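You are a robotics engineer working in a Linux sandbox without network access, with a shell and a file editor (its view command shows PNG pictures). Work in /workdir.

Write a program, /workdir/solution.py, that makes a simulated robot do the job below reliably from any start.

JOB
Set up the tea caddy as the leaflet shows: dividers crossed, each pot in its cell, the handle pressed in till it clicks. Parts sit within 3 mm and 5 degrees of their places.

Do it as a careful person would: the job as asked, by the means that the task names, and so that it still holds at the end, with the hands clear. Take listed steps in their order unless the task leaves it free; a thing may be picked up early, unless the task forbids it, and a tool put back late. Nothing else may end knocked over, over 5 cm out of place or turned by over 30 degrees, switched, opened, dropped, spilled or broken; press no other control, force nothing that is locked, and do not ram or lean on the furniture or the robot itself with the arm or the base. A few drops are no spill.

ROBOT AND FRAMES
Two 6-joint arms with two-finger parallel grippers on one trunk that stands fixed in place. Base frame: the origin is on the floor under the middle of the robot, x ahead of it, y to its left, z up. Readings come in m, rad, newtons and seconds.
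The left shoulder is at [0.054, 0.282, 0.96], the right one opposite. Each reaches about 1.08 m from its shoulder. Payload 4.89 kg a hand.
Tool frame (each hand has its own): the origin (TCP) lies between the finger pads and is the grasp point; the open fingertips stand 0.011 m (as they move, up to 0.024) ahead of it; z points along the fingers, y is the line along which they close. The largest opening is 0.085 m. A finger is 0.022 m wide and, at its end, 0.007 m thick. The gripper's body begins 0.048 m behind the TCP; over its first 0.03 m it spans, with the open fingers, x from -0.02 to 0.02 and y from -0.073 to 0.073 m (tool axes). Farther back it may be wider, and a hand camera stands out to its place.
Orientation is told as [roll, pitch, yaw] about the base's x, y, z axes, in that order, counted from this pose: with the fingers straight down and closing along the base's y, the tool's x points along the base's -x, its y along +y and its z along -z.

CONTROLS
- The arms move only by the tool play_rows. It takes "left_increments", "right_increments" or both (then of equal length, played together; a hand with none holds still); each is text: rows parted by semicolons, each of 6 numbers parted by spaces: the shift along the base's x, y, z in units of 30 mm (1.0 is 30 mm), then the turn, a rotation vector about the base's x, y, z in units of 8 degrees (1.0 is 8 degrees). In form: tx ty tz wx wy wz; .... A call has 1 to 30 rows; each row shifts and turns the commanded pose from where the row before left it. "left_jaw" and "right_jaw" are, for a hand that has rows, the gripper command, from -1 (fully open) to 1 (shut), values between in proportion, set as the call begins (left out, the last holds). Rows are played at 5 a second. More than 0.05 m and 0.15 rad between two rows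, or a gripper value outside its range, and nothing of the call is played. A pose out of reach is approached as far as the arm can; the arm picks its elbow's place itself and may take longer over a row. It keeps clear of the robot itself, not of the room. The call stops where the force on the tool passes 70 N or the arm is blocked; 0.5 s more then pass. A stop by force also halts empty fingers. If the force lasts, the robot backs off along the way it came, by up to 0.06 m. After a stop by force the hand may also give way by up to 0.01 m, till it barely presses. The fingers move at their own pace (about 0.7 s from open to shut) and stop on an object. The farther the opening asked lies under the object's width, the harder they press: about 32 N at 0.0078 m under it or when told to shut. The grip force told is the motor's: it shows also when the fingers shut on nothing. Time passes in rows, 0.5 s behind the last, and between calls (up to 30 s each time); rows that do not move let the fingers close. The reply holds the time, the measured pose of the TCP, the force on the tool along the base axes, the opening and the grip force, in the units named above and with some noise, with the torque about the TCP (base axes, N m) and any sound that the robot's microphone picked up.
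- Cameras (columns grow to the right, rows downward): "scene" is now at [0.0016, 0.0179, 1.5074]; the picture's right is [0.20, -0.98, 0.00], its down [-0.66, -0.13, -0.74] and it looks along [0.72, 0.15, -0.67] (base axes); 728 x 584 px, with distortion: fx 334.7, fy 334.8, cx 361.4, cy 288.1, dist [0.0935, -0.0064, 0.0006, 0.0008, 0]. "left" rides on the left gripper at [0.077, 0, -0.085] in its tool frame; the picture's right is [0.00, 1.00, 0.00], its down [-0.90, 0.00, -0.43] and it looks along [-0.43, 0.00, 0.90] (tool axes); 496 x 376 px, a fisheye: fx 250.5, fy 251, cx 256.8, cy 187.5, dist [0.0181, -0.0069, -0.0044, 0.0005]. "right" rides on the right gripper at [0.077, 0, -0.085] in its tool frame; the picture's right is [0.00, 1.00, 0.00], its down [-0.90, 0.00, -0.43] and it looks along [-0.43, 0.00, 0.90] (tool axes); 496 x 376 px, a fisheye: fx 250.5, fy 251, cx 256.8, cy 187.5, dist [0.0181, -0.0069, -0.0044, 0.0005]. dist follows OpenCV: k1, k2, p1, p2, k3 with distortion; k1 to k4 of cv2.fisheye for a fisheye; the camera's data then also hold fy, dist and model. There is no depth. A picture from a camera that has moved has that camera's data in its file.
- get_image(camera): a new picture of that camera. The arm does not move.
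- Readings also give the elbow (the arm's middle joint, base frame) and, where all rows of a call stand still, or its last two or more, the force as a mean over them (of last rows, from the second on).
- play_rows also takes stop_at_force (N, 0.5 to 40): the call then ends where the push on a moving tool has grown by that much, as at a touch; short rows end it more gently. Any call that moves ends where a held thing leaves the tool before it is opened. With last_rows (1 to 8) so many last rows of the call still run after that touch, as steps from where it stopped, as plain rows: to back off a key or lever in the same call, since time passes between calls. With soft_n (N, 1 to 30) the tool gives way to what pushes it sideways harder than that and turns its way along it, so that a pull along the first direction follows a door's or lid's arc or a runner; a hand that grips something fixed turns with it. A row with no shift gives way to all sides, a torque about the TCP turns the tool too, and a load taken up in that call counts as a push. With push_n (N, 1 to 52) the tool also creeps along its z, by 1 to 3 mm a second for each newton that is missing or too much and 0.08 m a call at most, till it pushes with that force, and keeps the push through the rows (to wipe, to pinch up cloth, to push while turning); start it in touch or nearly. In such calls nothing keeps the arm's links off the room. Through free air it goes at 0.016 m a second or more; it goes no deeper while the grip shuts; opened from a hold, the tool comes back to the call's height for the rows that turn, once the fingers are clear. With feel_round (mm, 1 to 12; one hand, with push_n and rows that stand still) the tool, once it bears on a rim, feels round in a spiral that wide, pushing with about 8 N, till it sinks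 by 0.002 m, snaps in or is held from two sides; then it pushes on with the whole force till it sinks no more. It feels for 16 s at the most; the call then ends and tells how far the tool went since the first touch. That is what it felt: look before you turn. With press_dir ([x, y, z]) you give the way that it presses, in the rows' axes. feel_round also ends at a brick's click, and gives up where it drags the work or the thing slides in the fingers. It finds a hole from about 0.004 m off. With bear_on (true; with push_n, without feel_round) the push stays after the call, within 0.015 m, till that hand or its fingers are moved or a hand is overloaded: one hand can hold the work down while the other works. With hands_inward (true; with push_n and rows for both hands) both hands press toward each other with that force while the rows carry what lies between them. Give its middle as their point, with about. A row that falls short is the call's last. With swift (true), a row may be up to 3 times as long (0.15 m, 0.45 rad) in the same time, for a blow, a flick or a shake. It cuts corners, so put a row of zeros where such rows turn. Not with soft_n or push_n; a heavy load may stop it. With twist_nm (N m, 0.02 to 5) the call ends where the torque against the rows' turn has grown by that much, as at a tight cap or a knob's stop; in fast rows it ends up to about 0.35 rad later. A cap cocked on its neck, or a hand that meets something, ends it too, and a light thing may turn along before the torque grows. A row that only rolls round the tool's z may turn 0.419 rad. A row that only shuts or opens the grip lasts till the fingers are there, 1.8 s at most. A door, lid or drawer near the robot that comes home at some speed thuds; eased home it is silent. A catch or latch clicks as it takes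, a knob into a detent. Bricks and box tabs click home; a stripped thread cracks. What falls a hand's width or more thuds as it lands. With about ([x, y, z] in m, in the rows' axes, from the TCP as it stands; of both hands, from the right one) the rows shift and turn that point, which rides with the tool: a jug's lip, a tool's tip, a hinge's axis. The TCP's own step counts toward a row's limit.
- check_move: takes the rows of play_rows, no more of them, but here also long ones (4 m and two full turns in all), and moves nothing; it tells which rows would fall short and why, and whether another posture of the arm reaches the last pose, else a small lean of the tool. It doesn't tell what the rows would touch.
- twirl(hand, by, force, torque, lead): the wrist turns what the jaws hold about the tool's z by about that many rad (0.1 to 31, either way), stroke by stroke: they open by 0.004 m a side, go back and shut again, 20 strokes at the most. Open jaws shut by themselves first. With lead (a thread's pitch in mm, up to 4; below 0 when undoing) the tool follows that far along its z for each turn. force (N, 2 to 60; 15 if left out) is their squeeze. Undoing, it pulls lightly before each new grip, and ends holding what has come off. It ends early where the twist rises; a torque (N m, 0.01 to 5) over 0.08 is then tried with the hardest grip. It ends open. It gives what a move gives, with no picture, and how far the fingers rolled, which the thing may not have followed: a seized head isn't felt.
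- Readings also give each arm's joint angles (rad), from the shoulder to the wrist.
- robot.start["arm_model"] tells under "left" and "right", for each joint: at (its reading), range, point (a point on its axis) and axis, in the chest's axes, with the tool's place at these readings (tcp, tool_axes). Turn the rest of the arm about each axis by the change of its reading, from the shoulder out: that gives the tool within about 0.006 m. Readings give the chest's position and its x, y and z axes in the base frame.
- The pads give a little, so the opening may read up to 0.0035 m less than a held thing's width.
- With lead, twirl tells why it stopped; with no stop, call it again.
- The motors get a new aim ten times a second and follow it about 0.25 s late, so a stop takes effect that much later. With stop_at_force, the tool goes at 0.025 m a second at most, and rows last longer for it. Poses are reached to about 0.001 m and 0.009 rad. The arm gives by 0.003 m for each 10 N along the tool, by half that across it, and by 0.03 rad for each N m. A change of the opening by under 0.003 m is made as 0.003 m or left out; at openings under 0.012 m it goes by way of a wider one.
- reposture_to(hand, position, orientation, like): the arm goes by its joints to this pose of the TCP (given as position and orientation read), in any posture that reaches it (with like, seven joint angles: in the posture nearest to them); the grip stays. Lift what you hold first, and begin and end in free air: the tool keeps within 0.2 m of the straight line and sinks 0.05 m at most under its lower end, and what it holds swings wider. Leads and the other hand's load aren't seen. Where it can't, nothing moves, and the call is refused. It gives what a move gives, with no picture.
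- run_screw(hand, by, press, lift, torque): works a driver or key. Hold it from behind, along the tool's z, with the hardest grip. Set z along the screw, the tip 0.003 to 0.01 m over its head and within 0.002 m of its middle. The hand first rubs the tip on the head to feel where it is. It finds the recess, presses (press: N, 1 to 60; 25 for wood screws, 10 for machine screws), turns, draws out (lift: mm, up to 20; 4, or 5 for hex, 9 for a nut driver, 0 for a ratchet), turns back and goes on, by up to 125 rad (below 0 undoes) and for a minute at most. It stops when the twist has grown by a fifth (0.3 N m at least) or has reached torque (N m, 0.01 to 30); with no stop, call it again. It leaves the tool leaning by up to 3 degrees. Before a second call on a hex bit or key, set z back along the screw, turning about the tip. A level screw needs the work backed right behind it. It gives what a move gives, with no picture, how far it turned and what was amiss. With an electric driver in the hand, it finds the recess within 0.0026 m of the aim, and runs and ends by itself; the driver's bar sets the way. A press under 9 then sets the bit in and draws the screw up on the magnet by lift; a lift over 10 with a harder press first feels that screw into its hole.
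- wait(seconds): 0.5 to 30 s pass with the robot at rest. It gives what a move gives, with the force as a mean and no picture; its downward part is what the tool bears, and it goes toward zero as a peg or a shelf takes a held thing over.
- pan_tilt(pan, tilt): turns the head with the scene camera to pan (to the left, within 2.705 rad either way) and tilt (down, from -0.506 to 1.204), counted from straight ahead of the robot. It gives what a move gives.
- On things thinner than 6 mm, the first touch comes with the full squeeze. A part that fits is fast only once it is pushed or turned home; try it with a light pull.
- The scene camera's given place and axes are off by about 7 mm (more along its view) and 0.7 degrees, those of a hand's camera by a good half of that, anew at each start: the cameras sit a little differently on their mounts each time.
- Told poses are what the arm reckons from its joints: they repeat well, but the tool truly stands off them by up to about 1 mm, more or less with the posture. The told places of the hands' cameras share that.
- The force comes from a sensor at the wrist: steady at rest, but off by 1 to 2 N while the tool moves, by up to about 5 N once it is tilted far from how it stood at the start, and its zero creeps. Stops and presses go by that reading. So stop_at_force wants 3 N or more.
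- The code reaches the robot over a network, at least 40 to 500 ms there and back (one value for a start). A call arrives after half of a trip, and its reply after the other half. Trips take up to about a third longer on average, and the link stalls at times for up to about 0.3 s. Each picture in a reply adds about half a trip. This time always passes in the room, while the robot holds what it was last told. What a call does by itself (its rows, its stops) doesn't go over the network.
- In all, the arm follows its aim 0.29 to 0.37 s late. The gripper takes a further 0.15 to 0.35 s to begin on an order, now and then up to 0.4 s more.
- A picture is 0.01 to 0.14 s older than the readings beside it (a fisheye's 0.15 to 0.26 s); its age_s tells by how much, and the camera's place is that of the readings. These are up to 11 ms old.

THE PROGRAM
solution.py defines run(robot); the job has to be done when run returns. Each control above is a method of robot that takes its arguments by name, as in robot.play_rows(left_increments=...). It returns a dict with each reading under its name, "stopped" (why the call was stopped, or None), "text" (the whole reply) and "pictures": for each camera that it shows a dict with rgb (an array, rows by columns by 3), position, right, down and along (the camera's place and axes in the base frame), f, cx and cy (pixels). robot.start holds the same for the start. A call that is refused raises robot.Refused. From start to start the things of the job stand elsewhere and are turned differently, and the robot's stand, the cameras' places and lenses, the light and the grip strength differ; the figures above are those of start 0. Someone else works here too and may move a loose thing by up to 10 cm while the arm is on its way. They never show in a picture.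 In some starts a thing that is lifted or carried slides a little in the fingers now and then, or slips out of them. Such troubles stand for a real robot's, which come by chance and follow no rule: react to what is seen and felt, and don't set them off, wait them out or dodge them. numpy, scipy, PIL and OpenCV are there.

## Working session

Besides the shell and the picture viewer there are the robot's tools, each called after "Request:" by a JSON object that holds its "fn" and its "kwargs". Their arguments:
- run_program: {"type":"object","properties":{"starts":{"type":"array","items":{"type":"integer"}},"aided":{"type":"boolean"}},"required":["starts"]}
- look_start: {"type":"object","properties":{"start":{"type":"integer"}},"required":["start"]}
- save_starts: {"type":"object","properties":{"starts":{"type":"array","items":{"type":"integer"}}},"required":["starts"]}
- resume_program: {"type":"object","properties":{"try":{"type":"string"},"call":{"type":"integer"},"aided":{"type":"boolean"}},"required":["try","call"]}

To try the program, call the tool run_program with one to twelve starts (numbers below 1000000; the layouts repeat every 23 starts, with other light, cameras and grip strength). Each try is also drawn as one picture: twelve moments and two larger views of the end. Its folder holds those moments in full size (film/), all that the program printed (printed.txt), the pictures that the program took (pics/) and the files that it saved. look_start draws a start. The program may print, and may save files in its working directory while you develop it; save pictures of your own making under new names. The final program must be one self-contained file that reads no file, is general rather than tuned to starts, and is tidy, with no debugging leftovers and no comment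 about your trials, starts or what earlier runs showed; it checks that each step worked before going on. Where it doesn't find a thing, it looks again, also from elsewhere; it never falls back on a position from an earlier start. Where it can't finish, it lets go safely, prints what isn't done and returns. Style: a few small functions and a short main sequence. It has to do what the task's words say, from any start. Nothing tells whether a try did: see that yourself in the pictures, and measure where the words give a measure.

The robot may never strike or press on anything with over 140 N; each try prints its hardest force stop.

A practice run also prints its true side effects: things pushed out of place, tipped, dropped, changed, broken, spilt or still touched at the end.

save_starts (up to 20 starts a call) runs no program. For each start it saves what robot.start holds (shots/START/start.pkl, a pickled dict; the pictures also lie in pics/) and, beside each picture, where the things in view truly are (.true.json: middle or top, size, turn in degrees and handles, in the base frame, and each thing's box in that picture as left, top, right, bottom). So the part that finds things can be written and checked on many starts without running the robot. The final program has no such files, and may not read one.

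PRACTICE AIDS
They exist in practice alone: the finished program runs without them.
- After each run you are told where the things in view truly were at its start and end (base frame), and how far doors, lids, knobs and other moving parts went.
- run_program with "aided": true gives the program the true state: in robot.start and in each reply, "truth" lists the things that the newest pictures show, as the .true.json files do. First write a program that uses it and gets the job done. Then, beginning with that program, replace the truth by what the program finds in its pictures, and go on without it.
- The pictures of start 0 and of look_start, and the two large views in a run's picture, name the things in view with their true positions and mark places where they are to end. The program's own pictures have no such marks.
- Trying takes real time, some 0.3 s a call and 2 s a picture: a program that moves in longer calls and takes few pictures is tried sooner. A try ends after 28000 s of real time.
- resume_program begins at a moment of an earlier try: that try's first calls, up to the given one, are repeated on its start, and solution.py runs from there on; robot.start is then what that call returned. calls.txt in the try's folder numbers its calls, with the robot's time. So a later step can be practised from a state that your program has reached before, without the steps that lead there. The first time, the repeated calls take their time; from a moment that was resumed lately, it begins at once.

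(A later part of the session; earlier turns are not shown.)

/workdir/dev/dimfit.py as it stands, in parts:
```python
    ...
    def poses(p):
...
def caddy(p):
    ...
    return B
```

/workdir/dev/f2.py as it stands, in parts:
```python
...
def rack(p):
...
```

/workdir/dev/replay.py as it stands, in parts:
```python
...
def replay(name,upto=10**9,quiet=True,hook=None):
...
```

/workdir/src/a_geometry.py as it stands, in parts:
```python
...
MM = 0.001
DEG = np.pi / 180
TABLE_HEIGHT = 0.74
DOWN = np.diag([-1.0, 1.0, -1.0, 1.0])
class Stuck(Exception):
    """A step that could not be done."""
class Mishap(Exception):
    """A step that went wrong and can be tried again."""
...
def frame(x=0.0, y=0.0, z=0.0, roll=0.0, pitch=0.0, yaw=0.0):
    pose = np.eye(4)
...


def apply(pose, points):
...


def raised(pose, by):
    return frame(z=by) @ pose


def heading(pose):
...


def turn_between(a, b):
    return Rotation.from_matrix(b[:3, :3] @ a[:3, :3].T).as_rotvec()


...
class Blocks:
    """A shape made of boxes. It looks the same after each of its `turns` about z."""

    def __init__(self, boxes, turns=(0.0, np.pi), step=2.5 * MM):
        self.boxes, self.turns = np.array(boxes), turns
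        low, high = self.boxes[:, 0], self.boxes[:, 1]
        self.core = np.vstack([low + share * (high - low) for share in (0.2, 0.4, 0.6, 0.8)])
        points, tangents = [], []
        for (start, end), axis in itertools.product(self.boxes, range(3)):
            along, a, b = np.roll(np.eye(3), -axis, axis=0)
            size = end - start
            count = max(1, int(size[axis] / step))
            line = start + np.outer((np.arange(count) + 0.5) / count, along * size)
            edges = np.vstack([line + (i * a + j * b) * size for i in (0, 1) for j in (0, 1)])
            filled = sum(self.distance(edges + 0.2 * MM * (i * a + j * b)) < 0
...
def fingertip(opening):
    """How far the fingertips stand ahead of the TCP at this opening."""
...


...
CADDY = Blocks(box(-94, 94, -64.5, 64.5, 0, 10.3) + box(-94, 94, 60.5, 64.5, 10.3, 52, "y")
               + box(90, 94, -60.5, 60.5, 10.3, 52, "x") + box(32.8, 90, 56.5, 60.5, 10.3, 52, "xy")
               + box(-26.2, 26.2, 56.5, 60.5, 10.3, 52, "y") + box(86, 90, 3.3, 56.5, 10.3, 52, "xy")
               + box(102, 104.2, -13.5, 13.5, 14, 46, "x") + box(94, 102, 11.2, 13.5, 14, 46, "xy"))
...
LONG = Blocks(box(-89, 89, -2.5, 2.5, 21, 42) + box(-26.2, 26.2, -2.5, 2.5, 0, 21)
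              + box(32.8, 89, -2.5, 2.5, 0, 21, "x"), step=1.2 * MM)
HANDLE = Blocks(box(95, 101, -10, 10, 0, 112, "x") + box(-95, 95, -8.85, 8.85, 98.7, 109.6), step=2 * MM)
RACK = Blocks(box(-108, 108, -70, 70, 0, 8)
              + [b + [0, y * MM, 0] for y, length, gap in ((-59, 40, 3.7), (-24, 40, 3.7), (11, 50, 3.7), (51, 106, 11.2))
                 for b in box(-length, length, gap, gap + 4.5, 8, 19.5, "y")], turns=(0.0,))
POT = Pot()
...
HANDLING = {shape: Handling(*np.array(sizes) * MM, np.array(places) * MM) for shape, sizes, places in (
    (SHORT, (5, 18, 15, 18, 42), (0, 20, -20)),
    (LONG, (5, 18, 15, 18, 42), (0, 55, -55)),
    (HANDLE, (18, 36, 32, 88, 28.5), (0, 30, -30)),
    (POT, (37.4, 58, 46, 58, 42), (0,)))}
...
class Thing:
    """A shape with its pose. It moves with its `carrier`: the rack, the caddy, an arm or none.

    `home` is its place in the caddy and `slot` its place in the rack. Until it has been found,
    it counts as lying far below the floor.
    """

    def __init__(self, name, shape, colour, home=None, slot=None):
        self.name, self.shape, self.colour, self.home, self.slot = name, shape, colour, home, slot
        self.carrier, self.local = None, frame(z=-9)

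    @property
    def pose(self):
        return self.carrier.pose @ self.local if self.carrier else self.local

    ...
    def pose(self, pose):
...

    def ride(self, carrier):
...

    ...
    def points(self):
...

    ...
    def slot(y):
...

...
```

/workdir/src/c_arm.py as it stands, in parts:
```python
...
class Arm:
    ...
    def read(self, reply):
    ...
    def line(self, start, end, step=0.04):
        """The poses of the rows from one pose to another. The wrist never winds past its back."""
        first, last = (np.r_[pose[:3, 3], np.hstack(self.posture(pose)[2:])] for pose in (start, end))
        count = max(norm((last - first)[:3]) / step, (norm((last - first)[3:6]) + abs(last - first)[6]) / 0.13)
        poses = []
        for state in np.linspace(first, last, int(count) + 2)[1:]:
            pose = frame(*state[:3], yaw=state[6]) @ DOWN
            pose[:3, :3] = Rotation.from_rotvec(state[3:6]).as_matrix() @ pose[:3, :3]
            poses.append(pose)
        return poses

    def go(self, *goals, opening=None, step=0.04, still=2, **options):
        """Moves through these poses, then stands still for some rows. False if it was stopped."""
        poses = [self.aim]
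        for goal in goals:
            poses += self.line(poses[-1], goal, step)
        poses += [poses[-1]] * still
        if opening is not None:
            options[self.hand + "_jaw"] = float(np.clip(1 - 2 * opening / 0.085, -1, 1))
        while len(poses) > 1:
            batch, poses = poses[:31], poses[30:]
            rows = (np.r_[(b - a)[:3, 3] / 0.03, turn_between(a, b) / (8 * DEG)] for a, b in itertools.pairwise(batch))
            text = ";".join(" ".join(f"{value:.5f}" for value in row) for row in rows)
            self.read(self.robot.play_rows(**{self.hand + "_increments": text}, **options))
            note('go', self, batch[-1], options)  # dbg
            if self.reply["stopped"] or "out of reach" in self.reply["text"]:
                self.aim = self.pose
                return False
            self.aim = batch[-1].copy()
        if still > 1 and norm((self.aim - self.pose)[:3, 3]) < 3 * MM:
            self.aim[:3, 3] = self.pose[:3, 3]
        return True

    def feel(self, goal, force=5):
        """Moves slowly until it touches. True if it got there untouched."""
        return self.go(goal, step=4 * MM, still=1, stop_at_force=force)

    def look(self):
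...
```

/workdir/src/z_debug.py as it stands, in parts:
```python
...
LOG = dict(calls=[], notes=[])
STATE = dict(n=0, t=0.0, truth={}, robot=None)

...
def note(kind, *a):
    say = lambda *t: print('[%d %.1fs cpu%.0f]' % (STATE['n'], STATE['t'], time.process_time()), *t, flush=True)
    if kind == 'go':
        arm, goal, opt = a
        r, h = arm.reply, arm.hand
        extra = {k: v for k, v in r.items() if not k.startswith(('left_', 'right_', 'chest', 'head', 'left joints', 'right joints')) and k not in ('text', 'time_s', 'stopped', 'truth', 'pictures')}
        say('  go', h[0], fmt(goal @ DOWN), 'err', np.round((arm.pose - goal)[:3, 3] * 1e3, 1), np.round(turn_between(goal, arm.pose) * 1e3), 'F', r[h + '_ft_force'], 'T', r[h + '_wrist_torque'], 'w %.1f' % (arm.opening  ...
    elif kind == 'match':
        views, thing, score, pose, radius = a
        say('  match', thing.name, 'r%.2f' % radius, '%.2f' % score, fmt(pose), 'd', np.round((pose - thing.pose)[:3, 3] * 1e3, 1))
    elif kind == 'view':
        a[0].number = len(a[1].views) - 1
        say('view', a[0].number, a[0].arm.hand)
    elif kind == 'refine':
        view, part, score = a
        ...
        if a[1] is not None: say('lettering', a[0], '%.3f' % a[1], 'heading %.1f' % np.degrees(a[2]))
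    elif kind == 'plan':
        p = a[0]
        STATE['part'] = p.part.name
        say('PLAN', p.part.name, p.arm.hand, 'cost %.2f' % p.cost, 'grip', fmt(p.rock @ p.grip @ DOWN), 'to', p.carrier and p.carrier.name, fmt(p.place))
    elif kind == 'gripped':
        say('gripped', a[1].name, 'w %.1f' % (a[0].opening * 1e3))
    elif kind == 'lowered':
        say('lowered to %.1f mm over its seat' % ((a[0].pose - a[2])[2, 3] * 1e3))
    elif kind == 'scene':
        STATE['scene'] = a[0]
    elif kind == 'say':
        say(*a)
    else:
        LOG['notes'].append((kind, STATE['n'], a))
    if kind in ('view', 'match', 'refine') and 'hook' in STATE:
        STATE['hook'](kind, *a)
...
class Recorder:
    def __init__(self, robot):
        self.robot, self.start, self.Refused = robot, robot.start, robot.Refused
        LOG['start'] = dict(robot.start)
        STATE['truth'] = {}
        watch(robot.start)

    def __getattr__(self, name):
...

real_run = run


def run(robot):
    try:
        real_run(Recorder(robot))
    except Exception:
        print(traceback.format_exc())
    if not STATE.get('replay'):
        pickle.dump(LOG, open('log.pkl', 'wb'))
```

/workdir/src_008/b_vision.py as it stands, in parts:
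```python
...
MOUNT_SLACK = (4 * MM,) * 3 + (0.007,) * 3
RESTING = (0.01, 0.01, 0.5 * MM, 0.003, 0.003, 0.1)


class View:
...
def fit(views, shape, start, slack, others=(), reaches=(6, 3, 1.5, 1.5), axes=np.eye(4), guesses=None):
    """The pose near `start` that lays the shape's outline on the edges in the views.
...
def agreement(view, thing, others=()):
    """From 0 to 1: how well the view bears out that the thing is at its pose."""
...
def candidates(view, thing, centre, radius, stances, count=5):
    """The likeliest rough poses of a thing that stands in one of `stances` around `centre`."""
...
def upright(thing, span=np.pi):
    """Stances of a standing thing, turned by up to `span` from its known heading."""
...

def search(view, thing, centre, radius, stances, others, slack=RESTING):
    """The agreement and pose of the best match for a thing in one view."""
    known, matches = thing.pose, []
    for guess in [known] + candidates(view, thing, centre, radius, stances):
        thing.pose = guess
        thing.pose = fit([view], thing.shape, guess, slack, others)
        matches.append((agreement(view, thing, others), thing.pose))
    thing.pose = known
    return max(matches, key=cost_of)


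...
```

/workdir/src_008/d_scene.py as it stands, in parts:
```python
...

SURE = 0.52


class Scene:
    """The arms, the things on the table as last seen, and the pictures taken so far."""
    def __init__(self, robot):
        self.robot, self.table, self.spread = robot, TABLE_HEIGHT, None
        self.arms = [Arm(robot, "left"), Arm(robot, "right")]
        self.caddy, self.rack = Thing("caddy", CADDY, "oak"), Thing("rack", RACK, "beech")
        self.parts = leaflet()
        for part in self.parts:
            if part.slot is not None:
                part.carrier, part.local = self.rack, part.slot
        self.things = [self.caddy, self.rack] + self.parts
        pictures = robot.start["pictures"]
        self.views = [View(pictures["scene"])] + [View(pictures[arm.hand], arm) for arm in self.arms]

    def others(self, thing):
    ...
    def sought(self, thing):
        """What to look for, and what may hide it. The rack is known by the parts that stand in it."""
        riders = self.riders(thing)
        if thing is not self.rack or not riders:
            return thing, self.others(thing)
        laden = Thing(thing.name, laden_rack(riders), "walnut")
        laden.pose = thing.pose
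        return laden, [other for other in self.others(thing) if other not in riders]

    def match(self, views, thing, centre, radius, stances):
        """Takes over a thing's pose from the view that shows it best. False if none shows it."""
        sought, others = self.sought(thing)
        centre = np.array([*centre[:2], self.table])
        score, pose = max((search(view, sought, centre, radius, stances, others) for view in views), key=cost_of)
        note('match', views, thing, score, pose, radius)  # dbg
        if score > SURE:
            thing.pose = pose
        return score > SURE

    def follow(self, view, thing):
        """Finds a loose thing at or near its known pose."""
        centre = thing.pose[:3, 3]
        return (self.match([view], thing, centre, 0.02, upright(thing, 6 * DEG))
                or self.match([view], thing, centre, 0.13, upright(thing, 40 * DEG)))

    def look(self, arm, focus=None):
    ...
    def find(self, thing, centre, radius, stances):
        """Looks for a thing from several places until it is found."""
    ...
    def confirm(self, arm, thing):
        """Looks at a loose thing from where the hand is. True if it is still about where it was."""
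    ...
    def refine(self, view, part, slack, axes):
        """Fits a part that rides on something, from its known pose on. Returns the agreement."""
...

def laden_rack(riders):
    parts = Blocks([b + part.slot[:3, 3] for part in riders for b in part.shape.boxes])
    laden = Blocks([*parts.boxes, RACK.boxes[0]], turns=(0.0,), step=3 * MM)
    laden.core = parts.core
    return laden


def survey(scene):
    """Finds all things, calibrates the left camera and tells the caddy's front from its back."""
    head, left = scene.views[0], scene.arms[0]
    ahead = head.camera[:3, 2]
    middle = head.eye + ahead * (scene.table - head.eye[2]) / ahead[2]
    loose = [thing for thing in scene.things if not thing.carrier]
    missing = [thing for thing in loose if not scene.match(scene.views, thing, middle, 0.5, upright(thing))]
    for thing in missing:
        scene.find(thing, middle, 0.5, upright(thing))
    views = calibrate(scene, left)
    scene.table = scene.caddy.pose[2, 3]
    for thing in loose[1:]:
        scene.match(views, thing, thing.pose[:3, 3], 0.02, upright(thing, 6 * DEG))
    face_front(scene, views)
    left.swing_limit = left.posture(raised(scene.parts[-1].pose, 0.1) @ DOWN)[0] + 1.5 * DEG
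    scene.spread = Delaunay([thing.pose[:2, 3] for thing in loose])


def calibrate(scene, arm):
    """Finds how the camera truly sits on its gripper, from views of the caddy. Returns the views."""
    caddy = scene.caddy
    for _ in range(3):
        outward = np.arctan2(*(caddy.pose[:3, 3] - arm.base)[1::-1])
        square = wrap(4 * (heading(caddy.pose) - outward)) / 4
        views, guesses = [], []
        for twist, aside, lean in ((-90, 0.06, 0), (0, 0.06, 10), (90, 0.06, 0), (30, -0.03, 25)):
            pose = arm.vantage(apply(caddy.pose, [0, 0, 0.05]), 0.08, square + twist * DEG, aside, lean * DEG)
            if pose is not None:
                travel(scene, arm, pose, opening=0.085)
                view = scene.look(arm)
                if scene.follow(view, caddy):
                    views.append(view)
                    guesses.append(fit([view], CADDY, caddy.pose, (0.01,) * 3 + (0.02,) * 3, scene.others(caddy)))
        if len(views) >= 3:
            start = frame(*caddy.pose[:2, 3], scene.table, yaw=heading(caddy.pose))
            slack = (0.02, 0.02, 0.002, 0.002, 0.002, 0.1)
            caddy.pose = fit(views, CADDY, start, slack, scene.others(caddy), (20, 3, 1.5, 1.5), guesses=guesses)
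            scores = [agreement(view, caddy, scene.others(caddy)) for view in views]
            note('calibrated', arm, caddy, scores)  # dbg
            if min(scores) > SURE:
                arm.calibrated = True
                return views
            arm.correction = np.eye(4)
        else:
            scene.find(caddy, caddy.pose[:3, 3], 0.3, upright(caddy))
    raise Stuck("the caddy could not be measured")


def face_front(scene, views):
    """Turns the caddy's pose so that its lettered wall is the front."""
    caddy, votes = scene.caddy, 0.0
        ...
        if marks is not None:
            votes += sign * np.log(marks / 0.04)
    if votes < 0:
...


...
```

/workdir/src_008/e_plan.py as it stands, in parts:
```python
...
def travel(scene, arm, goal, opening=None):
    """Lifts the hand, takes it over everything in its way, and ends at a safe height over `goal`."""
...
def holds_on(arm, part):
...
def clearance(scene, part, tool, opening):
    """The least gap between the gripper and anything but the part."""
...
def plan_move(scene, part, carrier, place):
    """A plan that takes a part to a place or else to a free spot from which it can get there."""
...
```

```bash
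cd /workdir; python - <<'E'
import re
def sub(f, a, b, n=1):
    s=open(f).read(); assert s.count(a)>=1, (f,a); open(f,'w').write(s.replace(a,b) if n==0 else s.replace(a,b,n))
A,B,C,D,E_,F,Z=['src/'+x for x in 'a_geometry.py b_vision.py c_arm.py d_scene.py e_plan.py f_job.py z_debug.py'.split()]
sub(A,'''    """A shape made of boxes. It looks the same after each of its `turns` about z."""

    def __init__(self, boxes, turns=(0.0, np.pi), step=2.5 * MM):
        self.boxes, self.turns = np.array(boxes), turns
        low, high = self.boxes[:, 0], self.boxes[:, 1]
''','''    """A shape made of boxes, the `extra` ones of another colour. It is alike after each of its `turns`."""

    def __init__(self, boxes, extra=(), turns=(0.0, np.pi), step=2.5 * MM):
        self.boxes, self.turns = np.array([*boxes, *extra]), turns
        low, high = self.boxes[:len(boxes), 0], self.boxes[:len(boxes), 1]
''')
sub(A,'''    `home` is its place in the caddy and `slot` its place in the rack. Until it has been found,
    it counts as lying far below the floor.
''','''    `home` is its place in the caddy, `slot` its place in the rack, and `seat` the place that it
    is meant to have on its carrier. Until it has been found, it counts as far below the floor.
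''')
sub(A,"        self.carrier, self.local = None, frame(z=-9)\n","        self.carrier, self.seat, self.local = None, None, frame(z=-9)\n")
sub(A,'''def turn_between(a, b):''','''def level(pose):
    return frame(*pose[:3, 3], yaw=heading(pose))


def turn_between(a, b):''')
sub(F,'''def level(pose):
    return frame(*pose[:3, 3], yaw=heading(pose))


''','')
sub(B,"RESTING = (0.01, 0.01, 0.5 * MM, 0.003, 0.003, 0.1)\n","RESTING = (0.01, 0.01, 0.5 * MM, 0.003, 0.003, 0.1)\nROUGHLY = (0.01, 0.01, 4 * MM, 0.01, 0.01, 0.1)\n")
sub(B,'''def search(view, thing, centre, radius, stances, others, slack=RESTING):
    """The agreement and pose of the best match for a thing in one view."""
    known, matches = thing.pose, []
    for guess in [known] + candidates(view, thing, centre, radius, stances):
        thing.pose = guess
        thing.pose = fit([view], thing.shape, guess, slack, others)
        matches.append((agreement(view, thing, others), thing.pose))
    thing.pose = known
    return max(matches, key=cost_of)
''','''def search(view, thing, centre, radius, stances, others):
    """The agreement and pose of the best match for a thing in one view; its known pose is favoured."""
    known, matches = thing.pose, []
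    slack = ROUGHLY if view.arm and not view.arm.calibrated else RESTING
    resting = frame(*known[:2, 3], TABLE_HEIGHT, yaw=heading(known))
    for guess in [resting] + candidates(view, thing, centre, radius, stances):
        thing.pose = fit([view], thing.shape, guess, slack, others)
        matches.append((agreement(view, thing, others) - 0.04 * (guess is not resting), thing.pose))
    thing.pose = known
    return max(matches, key=cost_of)
''')
sub(C,'''        if still > 1 and norm((self.aim - self.pose)[:3, 3]) < 3 * MM:
            self.aim[:3, 3] = self.pose[:3, 3]
        return True

    def feel(self, goal, force=5):
        """Moves slowly until it touches. True if it got there untouched."""
        return self.go(goal, step=4 * MM, still=1, stop_at_force=force)
''','''        if "push_n" in options:
            self.aim = self.pose
        return True

    def settle(self, goal, tries):
        """Takes a pose closely. The arm skips tiny moves, so it comes by way of a larger one."""
        for _ in range(tries):
            if not self.go(raised(goal, 6 * MM) @ frame(yaw=0.03), goal, step=0.025):
                raise Mishap(f"the {self.hand} hand was stopped")
            shift, turn = (self.pose - goal)[:3, 3], turn_between(goal, self.pose)
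            self.aim = frame(*shift / 2) @ goal
            self.aim[:3, :3] = Rotation.from_rotvec(turn / 2).as_matrix() @ goal[:3, :3]
            if norm(shift[:2]) < 0.45 * MM and norm(turn * [0.5, 0.5, 1]) < 0.003:
                return

    def sink(self, height, force=4, step=2 * MM):
        """Goes straight down to a height, slowly, until it touches. True if it touched nothing."""
        return self.go(raised(self.aim, height - self.pose[2, 3]), step=step, still=1, stop_at_force=force)
''')
sub(D,"SURE = 0.52\n","SURE, LIKELY = 0.5, 0.36\n")
sub(D,"self.robot, self.table, self.spread = robot, TABLE_HEIGHT, None","self.robot, self.spread = robot, None")
sub(D,"part.carrier, part.local = self.rack, part.slot","part.carrier, part.seat, part.local = self.rack, part.slot, part.slot")
sub(D,'''        """What to look for, and what may hide it. The rack is known by the parts that stand in it."""
        riders = self.riders(thing)
        if thing is not self.rack or not riders:
            return thing, self.others(thing)
        laden = Thing(thing.name, laden_rack(riders), "walnut")
        laden.pose = thing.pose
''','''        """What to look for, and what may hide it. Wooden parts count as one with their carrier."""
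        riders = [part for part in self.riders(thing) if part.shape is not POT]
        boxes = [np.sort(apply(part.seat, b), axis=0).round(6) for part in riders for b in part.shape.boxes]
        if not riders:
            return thing, self.others(thing)
        if thing is self.rack:
            laden = Thing(thing.name, Blocks(boxes, RACK.boxes[:1], RACK.turns, 3 * MM), riders[0].colour)
        else:
            laden = Thing(thing.name, Blocks(CADDY.boxes, boxes), thing.colour)
        laden.pose = thing.pose
''')
sub(D,"def match(self, views, thing, centre, radius, stances):","def match(self, views, thing, centre, radius, stances, least=SURE):")
sub(D,'''        if score > SURE:
            thing.pose = pose
        return score > SURE
''','''        if score > least:
            thing.pose = pose
        return score > least
''')
sub(D,'''                or self.match([view], thing, centre, 0.13, upright(thing, 40 * DEG)))''','''                or self.match([view], thing, centre, 0.13, upright(thing, 40 * DEG))
                or self.match([view], thing, centre, 0.02, upright(thing, 6 * DEG), LIKELY))''')
sub(D,'''def laden_rack(riders):
    parts = Blocks([b + part.slot[:3, 3] for part in riders for b in part.shape.boxes])
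    laden = Blocks([*parts.boxes, RACK.boxes[0]], turns=(0.0,), step=3 * MM)
    laden.core = parts.core
    return laden


''','')
sub(D,"    scene.table = scene.caddy.pose[2, 3]\n","")
sub(D,"slack = (0.02, 0.02, 0.002, 0.002, 0.002, 0.1)","slack = (0.02, 0.02, 1e-5, 1e-5, 1e-5, 0.1)")
sub(D,"marks / 0.04","marks / 0.055")
for f in (D,E_,F):
    s=open(f).read(); open(f,'w').write(s.replace('self.table','TABLE_HEIGHT').replace('scene.table','TABLE_HEIGHT'))
E
cat > src/f_job.py <<'E'


# ---------------------------------------------------------------- handling the parts

HANDLE_ASIDE = frame(0, -61 * MM, 8 * MM)
IN_RACK = (4 * MM, 1.5 * MM, 0.3 * MM, 0.01, 0.002, 0.02)
IN_CADDY = (2 * MM, 2 * MM, 2 * MM, 0.02, 0.02, 0.02)
AS_GRIPPED = (0.02 * MM, 0.5 * MM, 0.02 * MM, 0.004, 0.0003, 0.006)
AS_SLID = (4 * MM, 0.5 * MM, 4 * MM, 0.004, 0.05, 0.006)


def pick(scene, plan):
    """Grips a part after a close look. False if it has moved, so that a new plan is needed."""
    arm, part, handling = plan.arm, plan.part, HANDLING[plan.part.shape]
    if not arm.calibrated:
        calibrate(scene, arm)
    travel(scene, arm, part.pose @ plan.rock @ plan.grip, opening=handling.take)
    if not scene.confirm(arm, part.carrier or part):
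        return False
    if part.carrier:
        scene.refine(scene.views[-1], part, IN_RACK, part.pose)
    grasp = level(part.pose) @ plan.rock @ plan.grip
    if clearance(scene, part, grasp, handling.take) < MM:
        return False
    arm.settle(raised(grasp, part.points[:, 2].max() + 0.018 - grasp[2, 3] + fingertip(handling.width)), 2)
    if not arm.sink(grasp[2, 3], 5, 4 * MM) and arm.pose[2, 3] > grasp[2, 3] + 4 * MM:
        raise Mishap(f"the fingers met something on the way to the {part.name}")
    arm.go(opening=0.0, still=5)
    note('gripped', arm, part)  # dbg
    if not holds_on(arm, part):
        raise Mishap(f"the {part.name} is not between the fingers")
    short = apply(inv(arm.pose), grasp[:3, 3])
    part.carrier, part.local = arm, frame(short[0], 0, short[2]) @ inv(plan.grip)
    return True


def check_grip(scene, view, part):
    """Measures how a part sits in the fingers. A slide is believed only where it shows clearly."""
    gripped, results = part.local, []
    for slack, doubt in ((AS_GRIPPED, 0.0), (AS_SLID, 0.0 if part.shape is POT else 0.1)):
        part.local = gripped
        results.append((scene.refine(view, part, slack, part.carrier.pose) - doubt, part.local))
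    part.local = max(results, key=cost_of)[1]


def place(scene, plan):
    """Carries the held part to its place, lowers it until it rests, and lets go."""
    arm, part, handling = plan.arm, plan.part, HANDLING[plan.part.shape]
    depth = handling.depth if plan.carrier is scene.caddy else 0.0
    snug = depth and part.shape is not POT

    def goal():
        return (level(plan.carrier.pose) @ plan.place if plan.carrier else plan.place) @ inv(part.local)

    for attempt in range(4):
        travel(scene, arm, goal())
        if plan.carrier and not scene.confirm(arm, plan.carrier):
            continue
        check_grip(scene, scene.views[-1] if plan.carrier else scene.look(arm), part)
        if snug:
            arm.settle(raised(goal(), depth + 0.016), 1)
            if not scene.confirm(arm, plan.carrier):
                continue
            check_grip(scene, scene.views[-1], part)
        arm.settle(raised(goal(), depth + 0.006), 4 if snug else 2)
        if lower(arm, part, goal()[2, 3], depth):
            part.ride(plan.carrier)
            part.seat = plan.place
            arm.go(opening=handling.leave, still=4)
            travel(scene, arm, arm.aim)
            return
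    raise Mishap(f"the {part.name} did not go in")


def lower(arm, part, height, depth):
    """Lowers the held part, feeling round where it catches. True if it came down to that height."""
    catch = 9 * MM if depth and part.shape is HANDLE else 4 * MM
    arm.sink(height - 4 * MM)
    note('lowered', arm, height)  # dbg
    for radius in (2, 3, 4):
        if depth and arm.pose[2, 3] > height + catch and holds_on(arm, part):
            arm.go(push_n=6, feel_round=radius, press_dir=[0, 0, -1])
            note('lowered', arm, height)  # dbg
    if not holds_on(arm, part):
        raise Mishap(f"the {part.name} slipped out")
    if depth and part.shape is HANDLE and arm.pose[2, 3] < height + catch:
        return press(arm, height)
    return arm.pose[2, 3] < height + catch


def press(arm, height):
    """Pushes the handle down, harder each time, until it clicks."""
    for force in (25, 32, 40):
        arm.sink(height - 0.03, force, 3 * MM)
        note('lowered', arm, height)  # dbg
        if arm.reply.get("heard"):
            return True
    return False


def move(scene, plan):
    """Carries out a plan and checks the outcome. True if the part stands where it was to go."""
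    arm, part = plan.arm, plan.part
    note('plan', plan)  # dbg
    if not pick(scene, plan):
        return False
    place(scene, plan)
    scene.confirm(arm, plan.carrier or part)
    if plan.carrier:
        scene.refine(scene.views[-1], part, IN_CADDY, part.pose)
    return True


def recover(scene, arm, part):
    arm.go(still=3)
    scene.look(arm)
    if part.carrier is arm and holds_on(arm, part):
        raise Stuck("still holding")
    if part.carrier is arm:
        part.ride(None)
        part.pose = frame(*part.pose[:2, 3], TABLE_HEIGHT)
    arm.go(opening=HANDLING[part.shape].take, still=4)
    travel(scene, arm, arm.aim)
    scene.look(arm)
    if not part.carrier:
        scene.find(part, part.pose[:3, 3], 0.2, upright(part))


def bring(scene, part, carrier, place):
    for _ in range(6):
        plan = plan_move(scene, part, carrier, place)
        try:
            if move(scene, plan) and plan.carrier is carrier:
                return
        except Mishap as mishap:
            print(f"Trying again: {mishap}.")
            recover(scene, plan.arm, part)
    raise Stuck(f"the {part.name} could not be put in its place")


def run(robot):
    scene = Scene(robot)
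    note('scene', scene)  # dbg
    survey(scene)
    for part in scene.parts:
        if part.shape is LONG:
            bring(scene, scene.parts[-1], scene.rack, HANDLE_ASIDE)
        bring(scene, part, scene.caddy, part.home)
    for arm in scene.arms:
        travel(scene, arm, arm.rest)
E
grep -n "lowered\|heard" runs/008_start3/printed.txt | tail -8 | cut -c1-330; tail -12 runs/008_start3/printed.txt | cut -c1-330; cat runs/013_start0/printed.txt | cut -c1-500 | tail -12
```

```text
207:[108 219.8s cpu26] lowered to 0.2 mm over its seat
232:[122 245.1s cpu28] lowered to 0.3 mm over its seat
252:[134 270.2s cpu29] lowered to 1.7 mm over its seat
277:[148 296.3s cpu31] lowered to 2.5 mm over its seat
279:[149 298.2s cpu31] lowered to 2.5 mm over its seat
280:[150 300.5s cpu31]   go l (820.9 95.8 853.4 | -0.08 0.00 -86.55) err [-0.1 -0.3 16.2] [ 2. -1. -2.] F [-1.6, -0.3, 0.0] T [0.06, -0.18, -0.01] w 17.7 37.0 {'stop_at_force': 25} stopped in row 8 (left hand): the force on the tool changed by as much as was asked; the commanded pose now lies on the row's line, as far along as t
281:[150 300.5s cpu31] lowered to 1.2 mm over its seat
283:[151 303.2s cpu31] lowered to 0.0 mm over its seat
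[149 298.2s cpu31] lowered to 2.5 mm over its seat
[150 300.5s cpu31]   go l (820.9 95.8 853.4 | -0.08 0.00 -86.55) err [-0.1 -0.3 16.2] [ 2. -1. -2.] F [-1.6, -0.3, 0.0] T [0.06, -0.18, -0.01] w 17.7 37.0 {'stop_at_force': 25} stopped in row 8 (left hand): the force on the tool changed by as much as was asked; the commanded pose now lies on the row's line, as far along as the t
[150 300.5s cpu31] lowered to 1.2 mm over its seat
[151 303.2s cpu31]   go l (820.9 95.8 853.4 | -0.08 0.00 -86.55) err [-0.3 -0.4 15. ] [ 0. -5. -3.] F [-6.2, 1.2, 26.8] T [0.13, 0.12, -0.02] w 17.7 36.7 {'stop_at_force': 38}  
[151 303.2s cpu31] lowered to 0.0 mm over its seat
[152 305.9s cpu31]   go l (820.9 95.8 853.4 | -0.08 0.00 -86.55) err [-0.4 -0.3 15.1] [ 0. -5. -3.] F [-0.3, -0.7, 0.2] T [0.08, -0.04, 0.0] w 32.5 0.0 {'left_jaw': 0.24705882352941178}  
[153 308.3s cpu31]   go l (820.5 95.5 903.8 | -0.08 0.00 -86.55) err [  0.1  -0.1 -15. ] [-0.  4.  5.] F [0.1, -0.4, -0.8] T [0.06, 0.01, -0.01] w 32.5 0.1   
[154 308.3s cpu31] view 44 left
[154 308.3s cpu31]   match caddy r0.02 0.68 (820.8 95.5 741.0 | 0.15 -0.11 -86.43) d [ 0.4 -0.1  0.2]
[154 308.3s cpu31]   refine handle 0.73 (821.0 93.3 757.6 | 0.19 -0.93 -86.39) local (2.2 0.2 16.6 | 0.05 -0.82 0.04)
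[155 313.5s cpu31]   go l (431.2 370.5 1046.0 | 0.00 0.00 13.25) err [ 0.1 -0.6  0.6] [-5.  1. -1.] F [-0.1, -0.6, -0.7] T [0.09, -0.02, -0.02] w 32.5 0.1   
[156 314.8s cpu31]   go r (316.9 -692.5 1138.7 | 0.00 0.00 -67.54) err [-0.3  0.6  0.4] [-2. -1.  5.] F [0.3, 0.8, 0.0] T [-0.13, 0.03, -0.01] w 85.3 0.0   
142.9 [0.7828, 0.1335, 0.8292] [-0.1, 0.0, -0.3] [0.0, -0.01, 0.0] [([0.783, 0.134, 0.766], 0), ([0.784, 0.134, 0.811], 0)] stopped in row 4 (left hand): the force on the tool changed by as much as was asked; the commanded pose now lies on the row's line, as far along as the tool got 8]
stopped in row 4 (left hand): the force on the tool changed by as much as was asked; the commanded pose now lies on the row's line, as far along as the tool got
148.2 [0.7829, 0.1334, 0.7896] [-0.2, 0.0, 1.4] [0.04, -0.02, 0.01] [([0.783, 0.134, 0.766], 0), ([0.784, 0.134, 0.771], 0)] stopped in row 2 (left hand): it sank and bears again, or is held from two sides; the commanded pose is now the measured one 8]
stopped in row 2 (left hand): it sank and bears again, or is held from two sides; the commanded pose is now the measured one
149.3 [0.7829, 0.1334, 0.7896] [0.2, -0.1, 0.2] [0.01, 0.01, 0.01] [([0.783, 0.134, 0.766], 0), ([0.784, 0.134, 0.771], 0)] None 8]
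```

```bash
cd /workdir; python - <<'E'
def sub(f, a, b, n=1):
    s=open(f).read(); assert s.count(a)>=1, (f,a); open(f,'w').write(s.replace(a,b) if n==0 else s.replace(a,b,n))
A,B,C,D,E_,F,Z=['src/'+x for x in 'a_geometry.py b_vision.py c_arm.py d_scene.py e_plan.py f_job.py z_debug.py'.split()]
sub(C,'''        if "push_n" in options:
            self.aim = self.pose
        return True
''','''        share = 1.0 if "push_n" in options else 0.65 if still > 1 else 0.0
        self.aim = shifted(self.aim, share * (self.pose - self.aim)[:3, 3], share * turn_between(self.aim, self.pose))
        return True
''')
sub(C,'''            shift, turn = (self.pose - goal)[:3, 3], turn_between(goal, self.pose)
            self.aim = frame(*shift / 2) @ goal
            self.aim[:3, :3] = Rotation.from_rotvec(turn / 2).as_matrix() @ goal[:3, :3]
            if norm(shift[:2]) < 0.45 * MM and norm(turn * [0.5, 0.5, 1]) < 0.003:
''','''            if norm((self.pose - goal)[:2, 3]) < 0.45 * MM and norm(turn_between(goal, self.pose) * [1, 1, 2]) < 0.006:
''')
sub(C,'''        poses = []
        for state in np.linspace(first, last, int(count) + 2)[1:]:
            pose = frame(*state[:3], yaw=state[6]) @ DOWN
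            pose[:3, :3] = Rotation.from_rotvec(state[3:6]).as_matrix() @ pose[:3, :3]
            poses.append(pose)
        return poses
''','''        return [shifted(frame(yaw=state[6]) @ DOWN, state[:3], state[3:6])
                for state in np.linspace(first, last, int(count) + 2)[1:]]
''')
sub(C,"self.aim = batch[-1].copy()","self.aim = batch[-1]")
sub(A,'''def raised(pose, by):''','''def shifted(pose, shift, turn):
    """A pose after a shift and a turn (a rotation vector), both in the base's axes."""
    result = frame(*pose[:3, 3] + shift)
    result[:3, :3] = Rotation.from_rotvec(turn).as_matrix() @ pose[:3, :3]
    return result


def raised(pose, by):''')
sub(Z,"""    say = lambda *t: print('[%d %.1fs cpu%.0f]' % (STATE['n'], STATE['t'], time.process_time()), *t, flush=True)
""","""    def say(*t):
        line = ' '.join(map(str, ('[%d %.1fs cpu%.0f]' % (STATE['n'], STATE['t'], time.process_time()), *t)))
        LINES.append(line)
        if STATE.get('replay'):
            print(line)
""")
sub(Z,"STATE = dict(n=0","LINES = []\nSTATE = dict(n=0")
sub(Z,"((a[0].pose - a[2])[2, 3] * 1e3)","((a[0].pose[2, 3] - a[1]) * 1e3)")
sub(Z,"r['stopped'] or '', extra or '')","(r['stopped'] or '')[:90], extra or '')")
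sub(Z,'''real_run = run
''','''real_run, real_bring, real_print = run, bring, print


def bring(scene, part, *a):
    try:
        real_bring(scene, part, *a)
    except Stuck as stuck:
        if not GO_ON:
            raise
        print('STUCK', stuck)
        for arm in scene.arms:
            if scene.riders(arm):
                raise
        part.carrier, part.local = None, frame(z=-9)


def print(*a, **k):
    real_print(*a, **k)
    if not STATE.get('replay'):
        LINES.append('[%d] PRINT ' % STATE['n'] + ' '.join(map(str, a)))


GO_ON = True
''')
sub(Z,"""        pickle.dump(LOG, open('log.pkl', 'wb'))""","""        pickle.dump(LOG, open('log.pkl', 'wb'))
        open('debug.txt', 'w').write('\\n'.join(LINES) + '\\n')
        LINES.clear()""")
sub(Z,"""        LOG['start'] = dict(robot.start)
""","""        LOG['start'] = dict(robot.start)
        LOG['calls'].clear()
        STATE.update(n=0)
""")
E
./build.sh; cd dev; cat t3.py; timeout 300 python - <<'E'
from replay import *
replay('008_start3',60,quiet=False)
E
```

```text
1252 solution.py
from core import *
for s in map(int,sys.argv[1:]):
    sc=true_scene(s); left=sc.arms[0]; h=sc.parts[-1]; t0=time.time()
    left.swing_limit = left.posture(raised(h.pose, 0.1) @ DOWN)[0] + 1.5 * DEG
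    o=['%d'%s]
    for p,c,pl0 in [(p,sc.caddy,p.home) for p in sc.parts[:2]]+[(h,sc.rack,HANDLE_ASIDE)]+[(p,sc.caddy,p.home) for p in sc.parts[2:]]:
        pl=plan_direct(sc,p,c,pl0)
        if pl is None: o.append('%s NONE'%p.colour[:3])
        else:
            tilt=np.degrees(np.arccos(-pl.grip[2,2])); o.append('%s%.0f%s/%.1f/%.0f'%(pl.arm.hand[0],tilt,'r' if pl.rock[1,2] else '',pl.cost,1e3*clearance(sc,p,p.pose@pl.rock@pl.grip,HANDLING[p.shape].take)))
        p.carrier=c; p.local=pl0
    print(' '.join(o),'%.1fs'%(time.time()-t0),flush=True)
[0 0.0s cpu4]   match caddy r0.50 0.67 (820.6 97.2 731.9 | 0.18 -0.28 -86.53) d [ 820.6   97.2 9731.9]
[0 0.0s cpu7]   match rack r0.50 0.68 (788.0 328.3 735.0 | -0.12 0.30 -0.85) d [ 788.   328.3 9735. ]
[0 0.0s cpu8]   match cardamom pot r0.50 0.71 (866.0 -100.5 734.0 | -0.45 0.18 4.92) d [ 866.  -100.5 9734. ]
[0 0.0s cpu9]   match sugar pot r0.50 0.80 (679.3 -31.4 739.2 | 0.43 0.21 -0.09) d [ 679.3  -31.4 9739.2]
[0 0.0s cpu10]   match tea pot r0.50 0.75 (689.8 57.2 736.8 | 0.14 -0.23 -5.97) d [ 689.8   57.2 9736.8]
[0 0.0s cpu11]   match milk powder pot r0.50 0.75 (948.6 -105.8 735.8 | -0.31 -0.07 5.31) d [ 948.6 -105.8 9735.8]
[0 0.0s cpu12]   match coffee pot r0.50 0.65 (951.2 27.9 740.0 | 0.01 -0.00 9.38) d [ 951.2   27.9 9740. ]
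[0 0.0s cpu13]   match ginger pot r0.50 0.81 (769.6 -96.1 736.3 | 0.11 -0.06 4.27) d [ 769.6  -96.1 9736.3]
[1 11.7s cpu13]   go r (316.9 -692.5 1138.7 | 0.00 0.00 -67.54) err [0.4 0.5 0.4] [-2. -1.  5.] F [0.5, 0.8, 0.2] T [-0.12, 0.08, 0.01] w 85.3 0.0   
[2 15.2s cpu13]   go l (816.7 157.3 861.9 | 0.00 0.00 -86.52) err [-3.7  4.3  5.6] [-3.  3.  4.] F [-0.2, 0.3, 0.1] T [-0.03, -0.02, 0.01] w 85.3 0.0 {'left_jaw': -1.0}  
[3 15.2s cpu13] view 3 left
[3 15.2s cpu13]   match caddy r0.02 0.66 (824.6 98.9 735.7 | 0.15 0.08 -86.51) d [4.1 1.7 3.8]
[4 19.6s cpu13]   go l (752.6 100.0 855.1 | -4.49 -8.94 4.02) err [ 0.1  0.6 -0.2] [ 2. -3. -2.] F [-0.1, -0.1, -0.4] T [0.03, -0.02, 0.01] w 85.3 0.2 {'left_jaw': -1.0}  
[5 19.6s cpu13] view 4 left
[5 19.6s cpu13]   match caddy r0.02 0.75 (819.0 99.2 734.5 | -0.11 -0.10 -86.51) d [-5.6  0.3 -1.2]
[6 24.1s cpu14]   go l (822.8 39.4 864.5 | 0.00 0.00 93.56) err [-0.4 -0.6  0. ] [ 0. -3. -1.] F [-0.2, -0.3, 0.2] T [0.04, -0.02, -0.01] w 85.3 0.0 {'left_jaw': -1.0}  
[7 24.1s cpu14] view 5 left
[7 24.1s cpu14]   match caddy r0.02 0.80 (817.4 92.5 734.6 | 0.01 -0.26 -86.48) d [-1.6 -6.7  0.2]
[8 28.1s cpu14]   go l (810.0 123.1 864.1 | -21.24 -13.50 35.64) err [ 0.5 -0.2 -0.2] [ 2.  2. -1.] F [0.2, -0.9, 0.3] T [0.16, 0.03, 0.05] w 85.3 0.0 {'left_jaw': -1.0}  
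[9 28.1s cpu14] view 6 left
[9 28.1s cpu14]   match caddy r0.02 0.78 (818.9 96.2 733.7 | -0.07 -0.07 -86.45) d [ 1.5  3.7 -0.9]
[9 28.1s cpu15] calibrated left (-3.5 4.2 -3.1 | -0.09 -0.07 0.06) caddy (821.0 95.6 740.0 | 0.00 -0.00 -86.54) [0.68 0.77 0.82 0.82]
[9 28.1s cpu16]   match rack r0.02 0.75 (790.6 325.1 740.5 | 0.11 0.14 -0.68) d [ 2.6 -3.3  5.5]
[9 28.1s cpu16]   match cardamom pot r0.02 0.74 (869.0 -105.3 739.6 | -0.09 0.01 7.30) d [ 3.  -4.8  5.6]
[9 28.1s cpu16]   match sugar pot r0.02 0.62 (692.6 -28.3 739.6 | -0.23 0.03 2.03) d [13.3  3.1  0.5]
[9 28.1s cpu16]   match tea pot r0.02 0.67 (701.1 58.0 739.6 | -0.10 0.08 -6.51) d [11.2  0.8  2.9]
[9 28.1s cpu16]   match milk powder pot r0.02 0.77 (954.1 -114.2 739.5 | -0.10 0.03 4.68) d [ 5.5 -8.4  3.7]
[9 28.1s cpu17]   match coffee pot r0.02 0.61 (968.3 43.9 739.9 | 0.05 -0.04 7.70) d [17.1 16.  -0. ]
[9 28.1s cpu17]   match ginger pot r0.02 0.70 (778.3 -92.5 740.9 | 0.14 0.04 4.34) d [8.7 3.6 4.6]
[9 28.1s cpu17] lettering 0.0 0.139 heading -86.5
[9 28.1s cpu17] lettering 0.0 0.103 heading -86.5
[9 28.1s cpu17] PLAN first short divider left cost 0.27 grip (0.0 0.0 42.2 | 0.00 0.00 0.00) to caddy (-29.5 0.0 10.0 | 0.00 0.00 90.00)
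[10 33.3s cpu17]   go l (790.0 266.0 850.2 | 0.11 0.14 -0.68) err [ 0.2 -0.6  0.9] [-2. -2. -2.] F [0.0, -0.3, -0.1] T [0.04, 0.0, 0.0] w 18.3 0.0 {'left_jaw': 0.5764705882352941}  
[11 33.3s cpu17] view 7 left
[11 33.3s cpu17]   match rack r0.02 0.76 (791.1 324.2 740.1 | -0.04 0.15 -0.83) d [ 0.5 -0.8 -0.4]
[11 33.3s cpu17]   refine first short divider 0.78 (790.6 265.4 747.9 | 0.25 0.16 -0.78) local (0.3 -58.8 7.8 | 0.29 0.01 0.05)
[12 35.5s cpu17]   go l (790.6 265.4 832.3 | 0.00 0.00 -0.78) err [-0.1  0.3  0.1] [ 0.  0. -2.] F [0.2, 0.3, 0.9] T [-0.04, 0.03, 0.01] w 18.3 0.0   
[13 38.6s cpu17]   go l (790.5 265.6 790.1 | 0.00 0.00 -0.87) err [-0.3  0.1  0.6] [ 0.  0. -1.] F [-0.4, -0.4, 0.9] T [0.05, -0.05, 0.0] w 18.3 0.1 {'stop_at_force': 5}  
[14 41.0s cpu17]   go l (790.5 265.6 790.1 | 0.00 0.00 -0.87) err [-0.3  0.1  0.5] [ 0.  0. -1.] F [-0.5, -0.4, 0.9] T [0.04, -0.07, 0.01] w 4.9 34.7 {'left_jaw': 1.0}  
[14 41.0s cpu17] gripped first short divider w 4.9
[15 43.9s cpu17]   go l (818.9 125.0 868.7 | 0.00 0.00 3.46) err [ 0.7 -0.9  0.3] [-2. -0. -2.] F [-0.5, 0.4, -0.6] T [-0.05, -0.08, -0.01] w 4.9 34.9   
[16 43.9s cpu17] view 8 left
[16 43.9s cpu18]   match caddy r0.02 0.82 (821.2 95.7 740.0 | 0.02 -0.09 -86.57) d [0.1 0.  0. ]
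[16 43.9s cpu18]   refine first short divider 0.86 (820.0 124.4 826.3 | 0.04 0.00 3.48) local (-0.4 -0.2 42.7 | -0.16 -0.00 -0.16)
[16 43.9s cpu18]   refine first short divider 0.88 (820.3 124.4 827.5 | 0.06 -0.66 3.48) local (-0.2 -0.2 41.5 | -0.18 0.66 -0.16)
[17 46.0s cpu18]   go l (819.0 124.8 850.7 | -0.16 -0.00 3.27) err [-0.3  0.2 -0.2] [ 1. -5. -3.] F [-0.3, 0.2, 0.3] T [-0.01, -0.04, 0.0] w 4.9 34.6   
[18 46.0s cpu18] view 9 left
[18 46.0s cpu18]   match caddy r0.02 0.79 (821.0 95.4 740.1 | 0.03 -0.02 -86.55) d [-0.2 -0.3  0.1]
[18 46.0s cpu18]   refine first short divider 0.85 (819.3 125.1 807.8 | 0.09 -0.29 3.26) local (-0.4 0.0 42.7 | -0.20 -0.00 -0.16)
[18 46.0s cpu18]   refine first short divider 0.87 (819.1 125.1 810.0 | 0.12 -1.06 3.26) local (0.3 0.0 40.5 | -0.24 0.77 -0.17)
[19 48.0s cpu18]   go l (818.9 124.8 840.8 | -0.20 -0.00 3.29) err [-0.2  0.1 -2.8] [ 2. -5. -4.] F [0.7, 0.6, 0.0] T [-0.08, 0.1, 0.01] w 4.9 34.5   
[20 51.4s cpu18]   go l (818.9 124.8 840.8 | -0.20 -0.00 3.29) err [  0.2   0.1 -48.2] [ 2. -3. -4.] F [-0.3, -0.2, 0.9] T [0.02, -0.03, -0.01] w 4.9 34.3  stopped in row 14 (left hand): the force on the tool changed by as much as was asked; the  {'stopped in row 14 (left hand)': "the force on the tool changed by as much as was asked; the commanded pose now lies on the row's line, as far along as the tool got"}
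Trying again: the left hand was stopped.
[21 53.4s cpu18]     TRUTH LEFT short divider1 [819. 125. 771.] 3.0 tilt 0
[21 53.4s cpu18]   go l (819.1 124.9 792.6 | -0.11 -0.17 3.04) err [0.  0.  0.1] [0. 0. 0.] F [-0.7, 0.2, 0.8] T [-0.03, -0.09, -0.01] w 14.8 0.0   DIVERGED at 22 play_rows get_image
```

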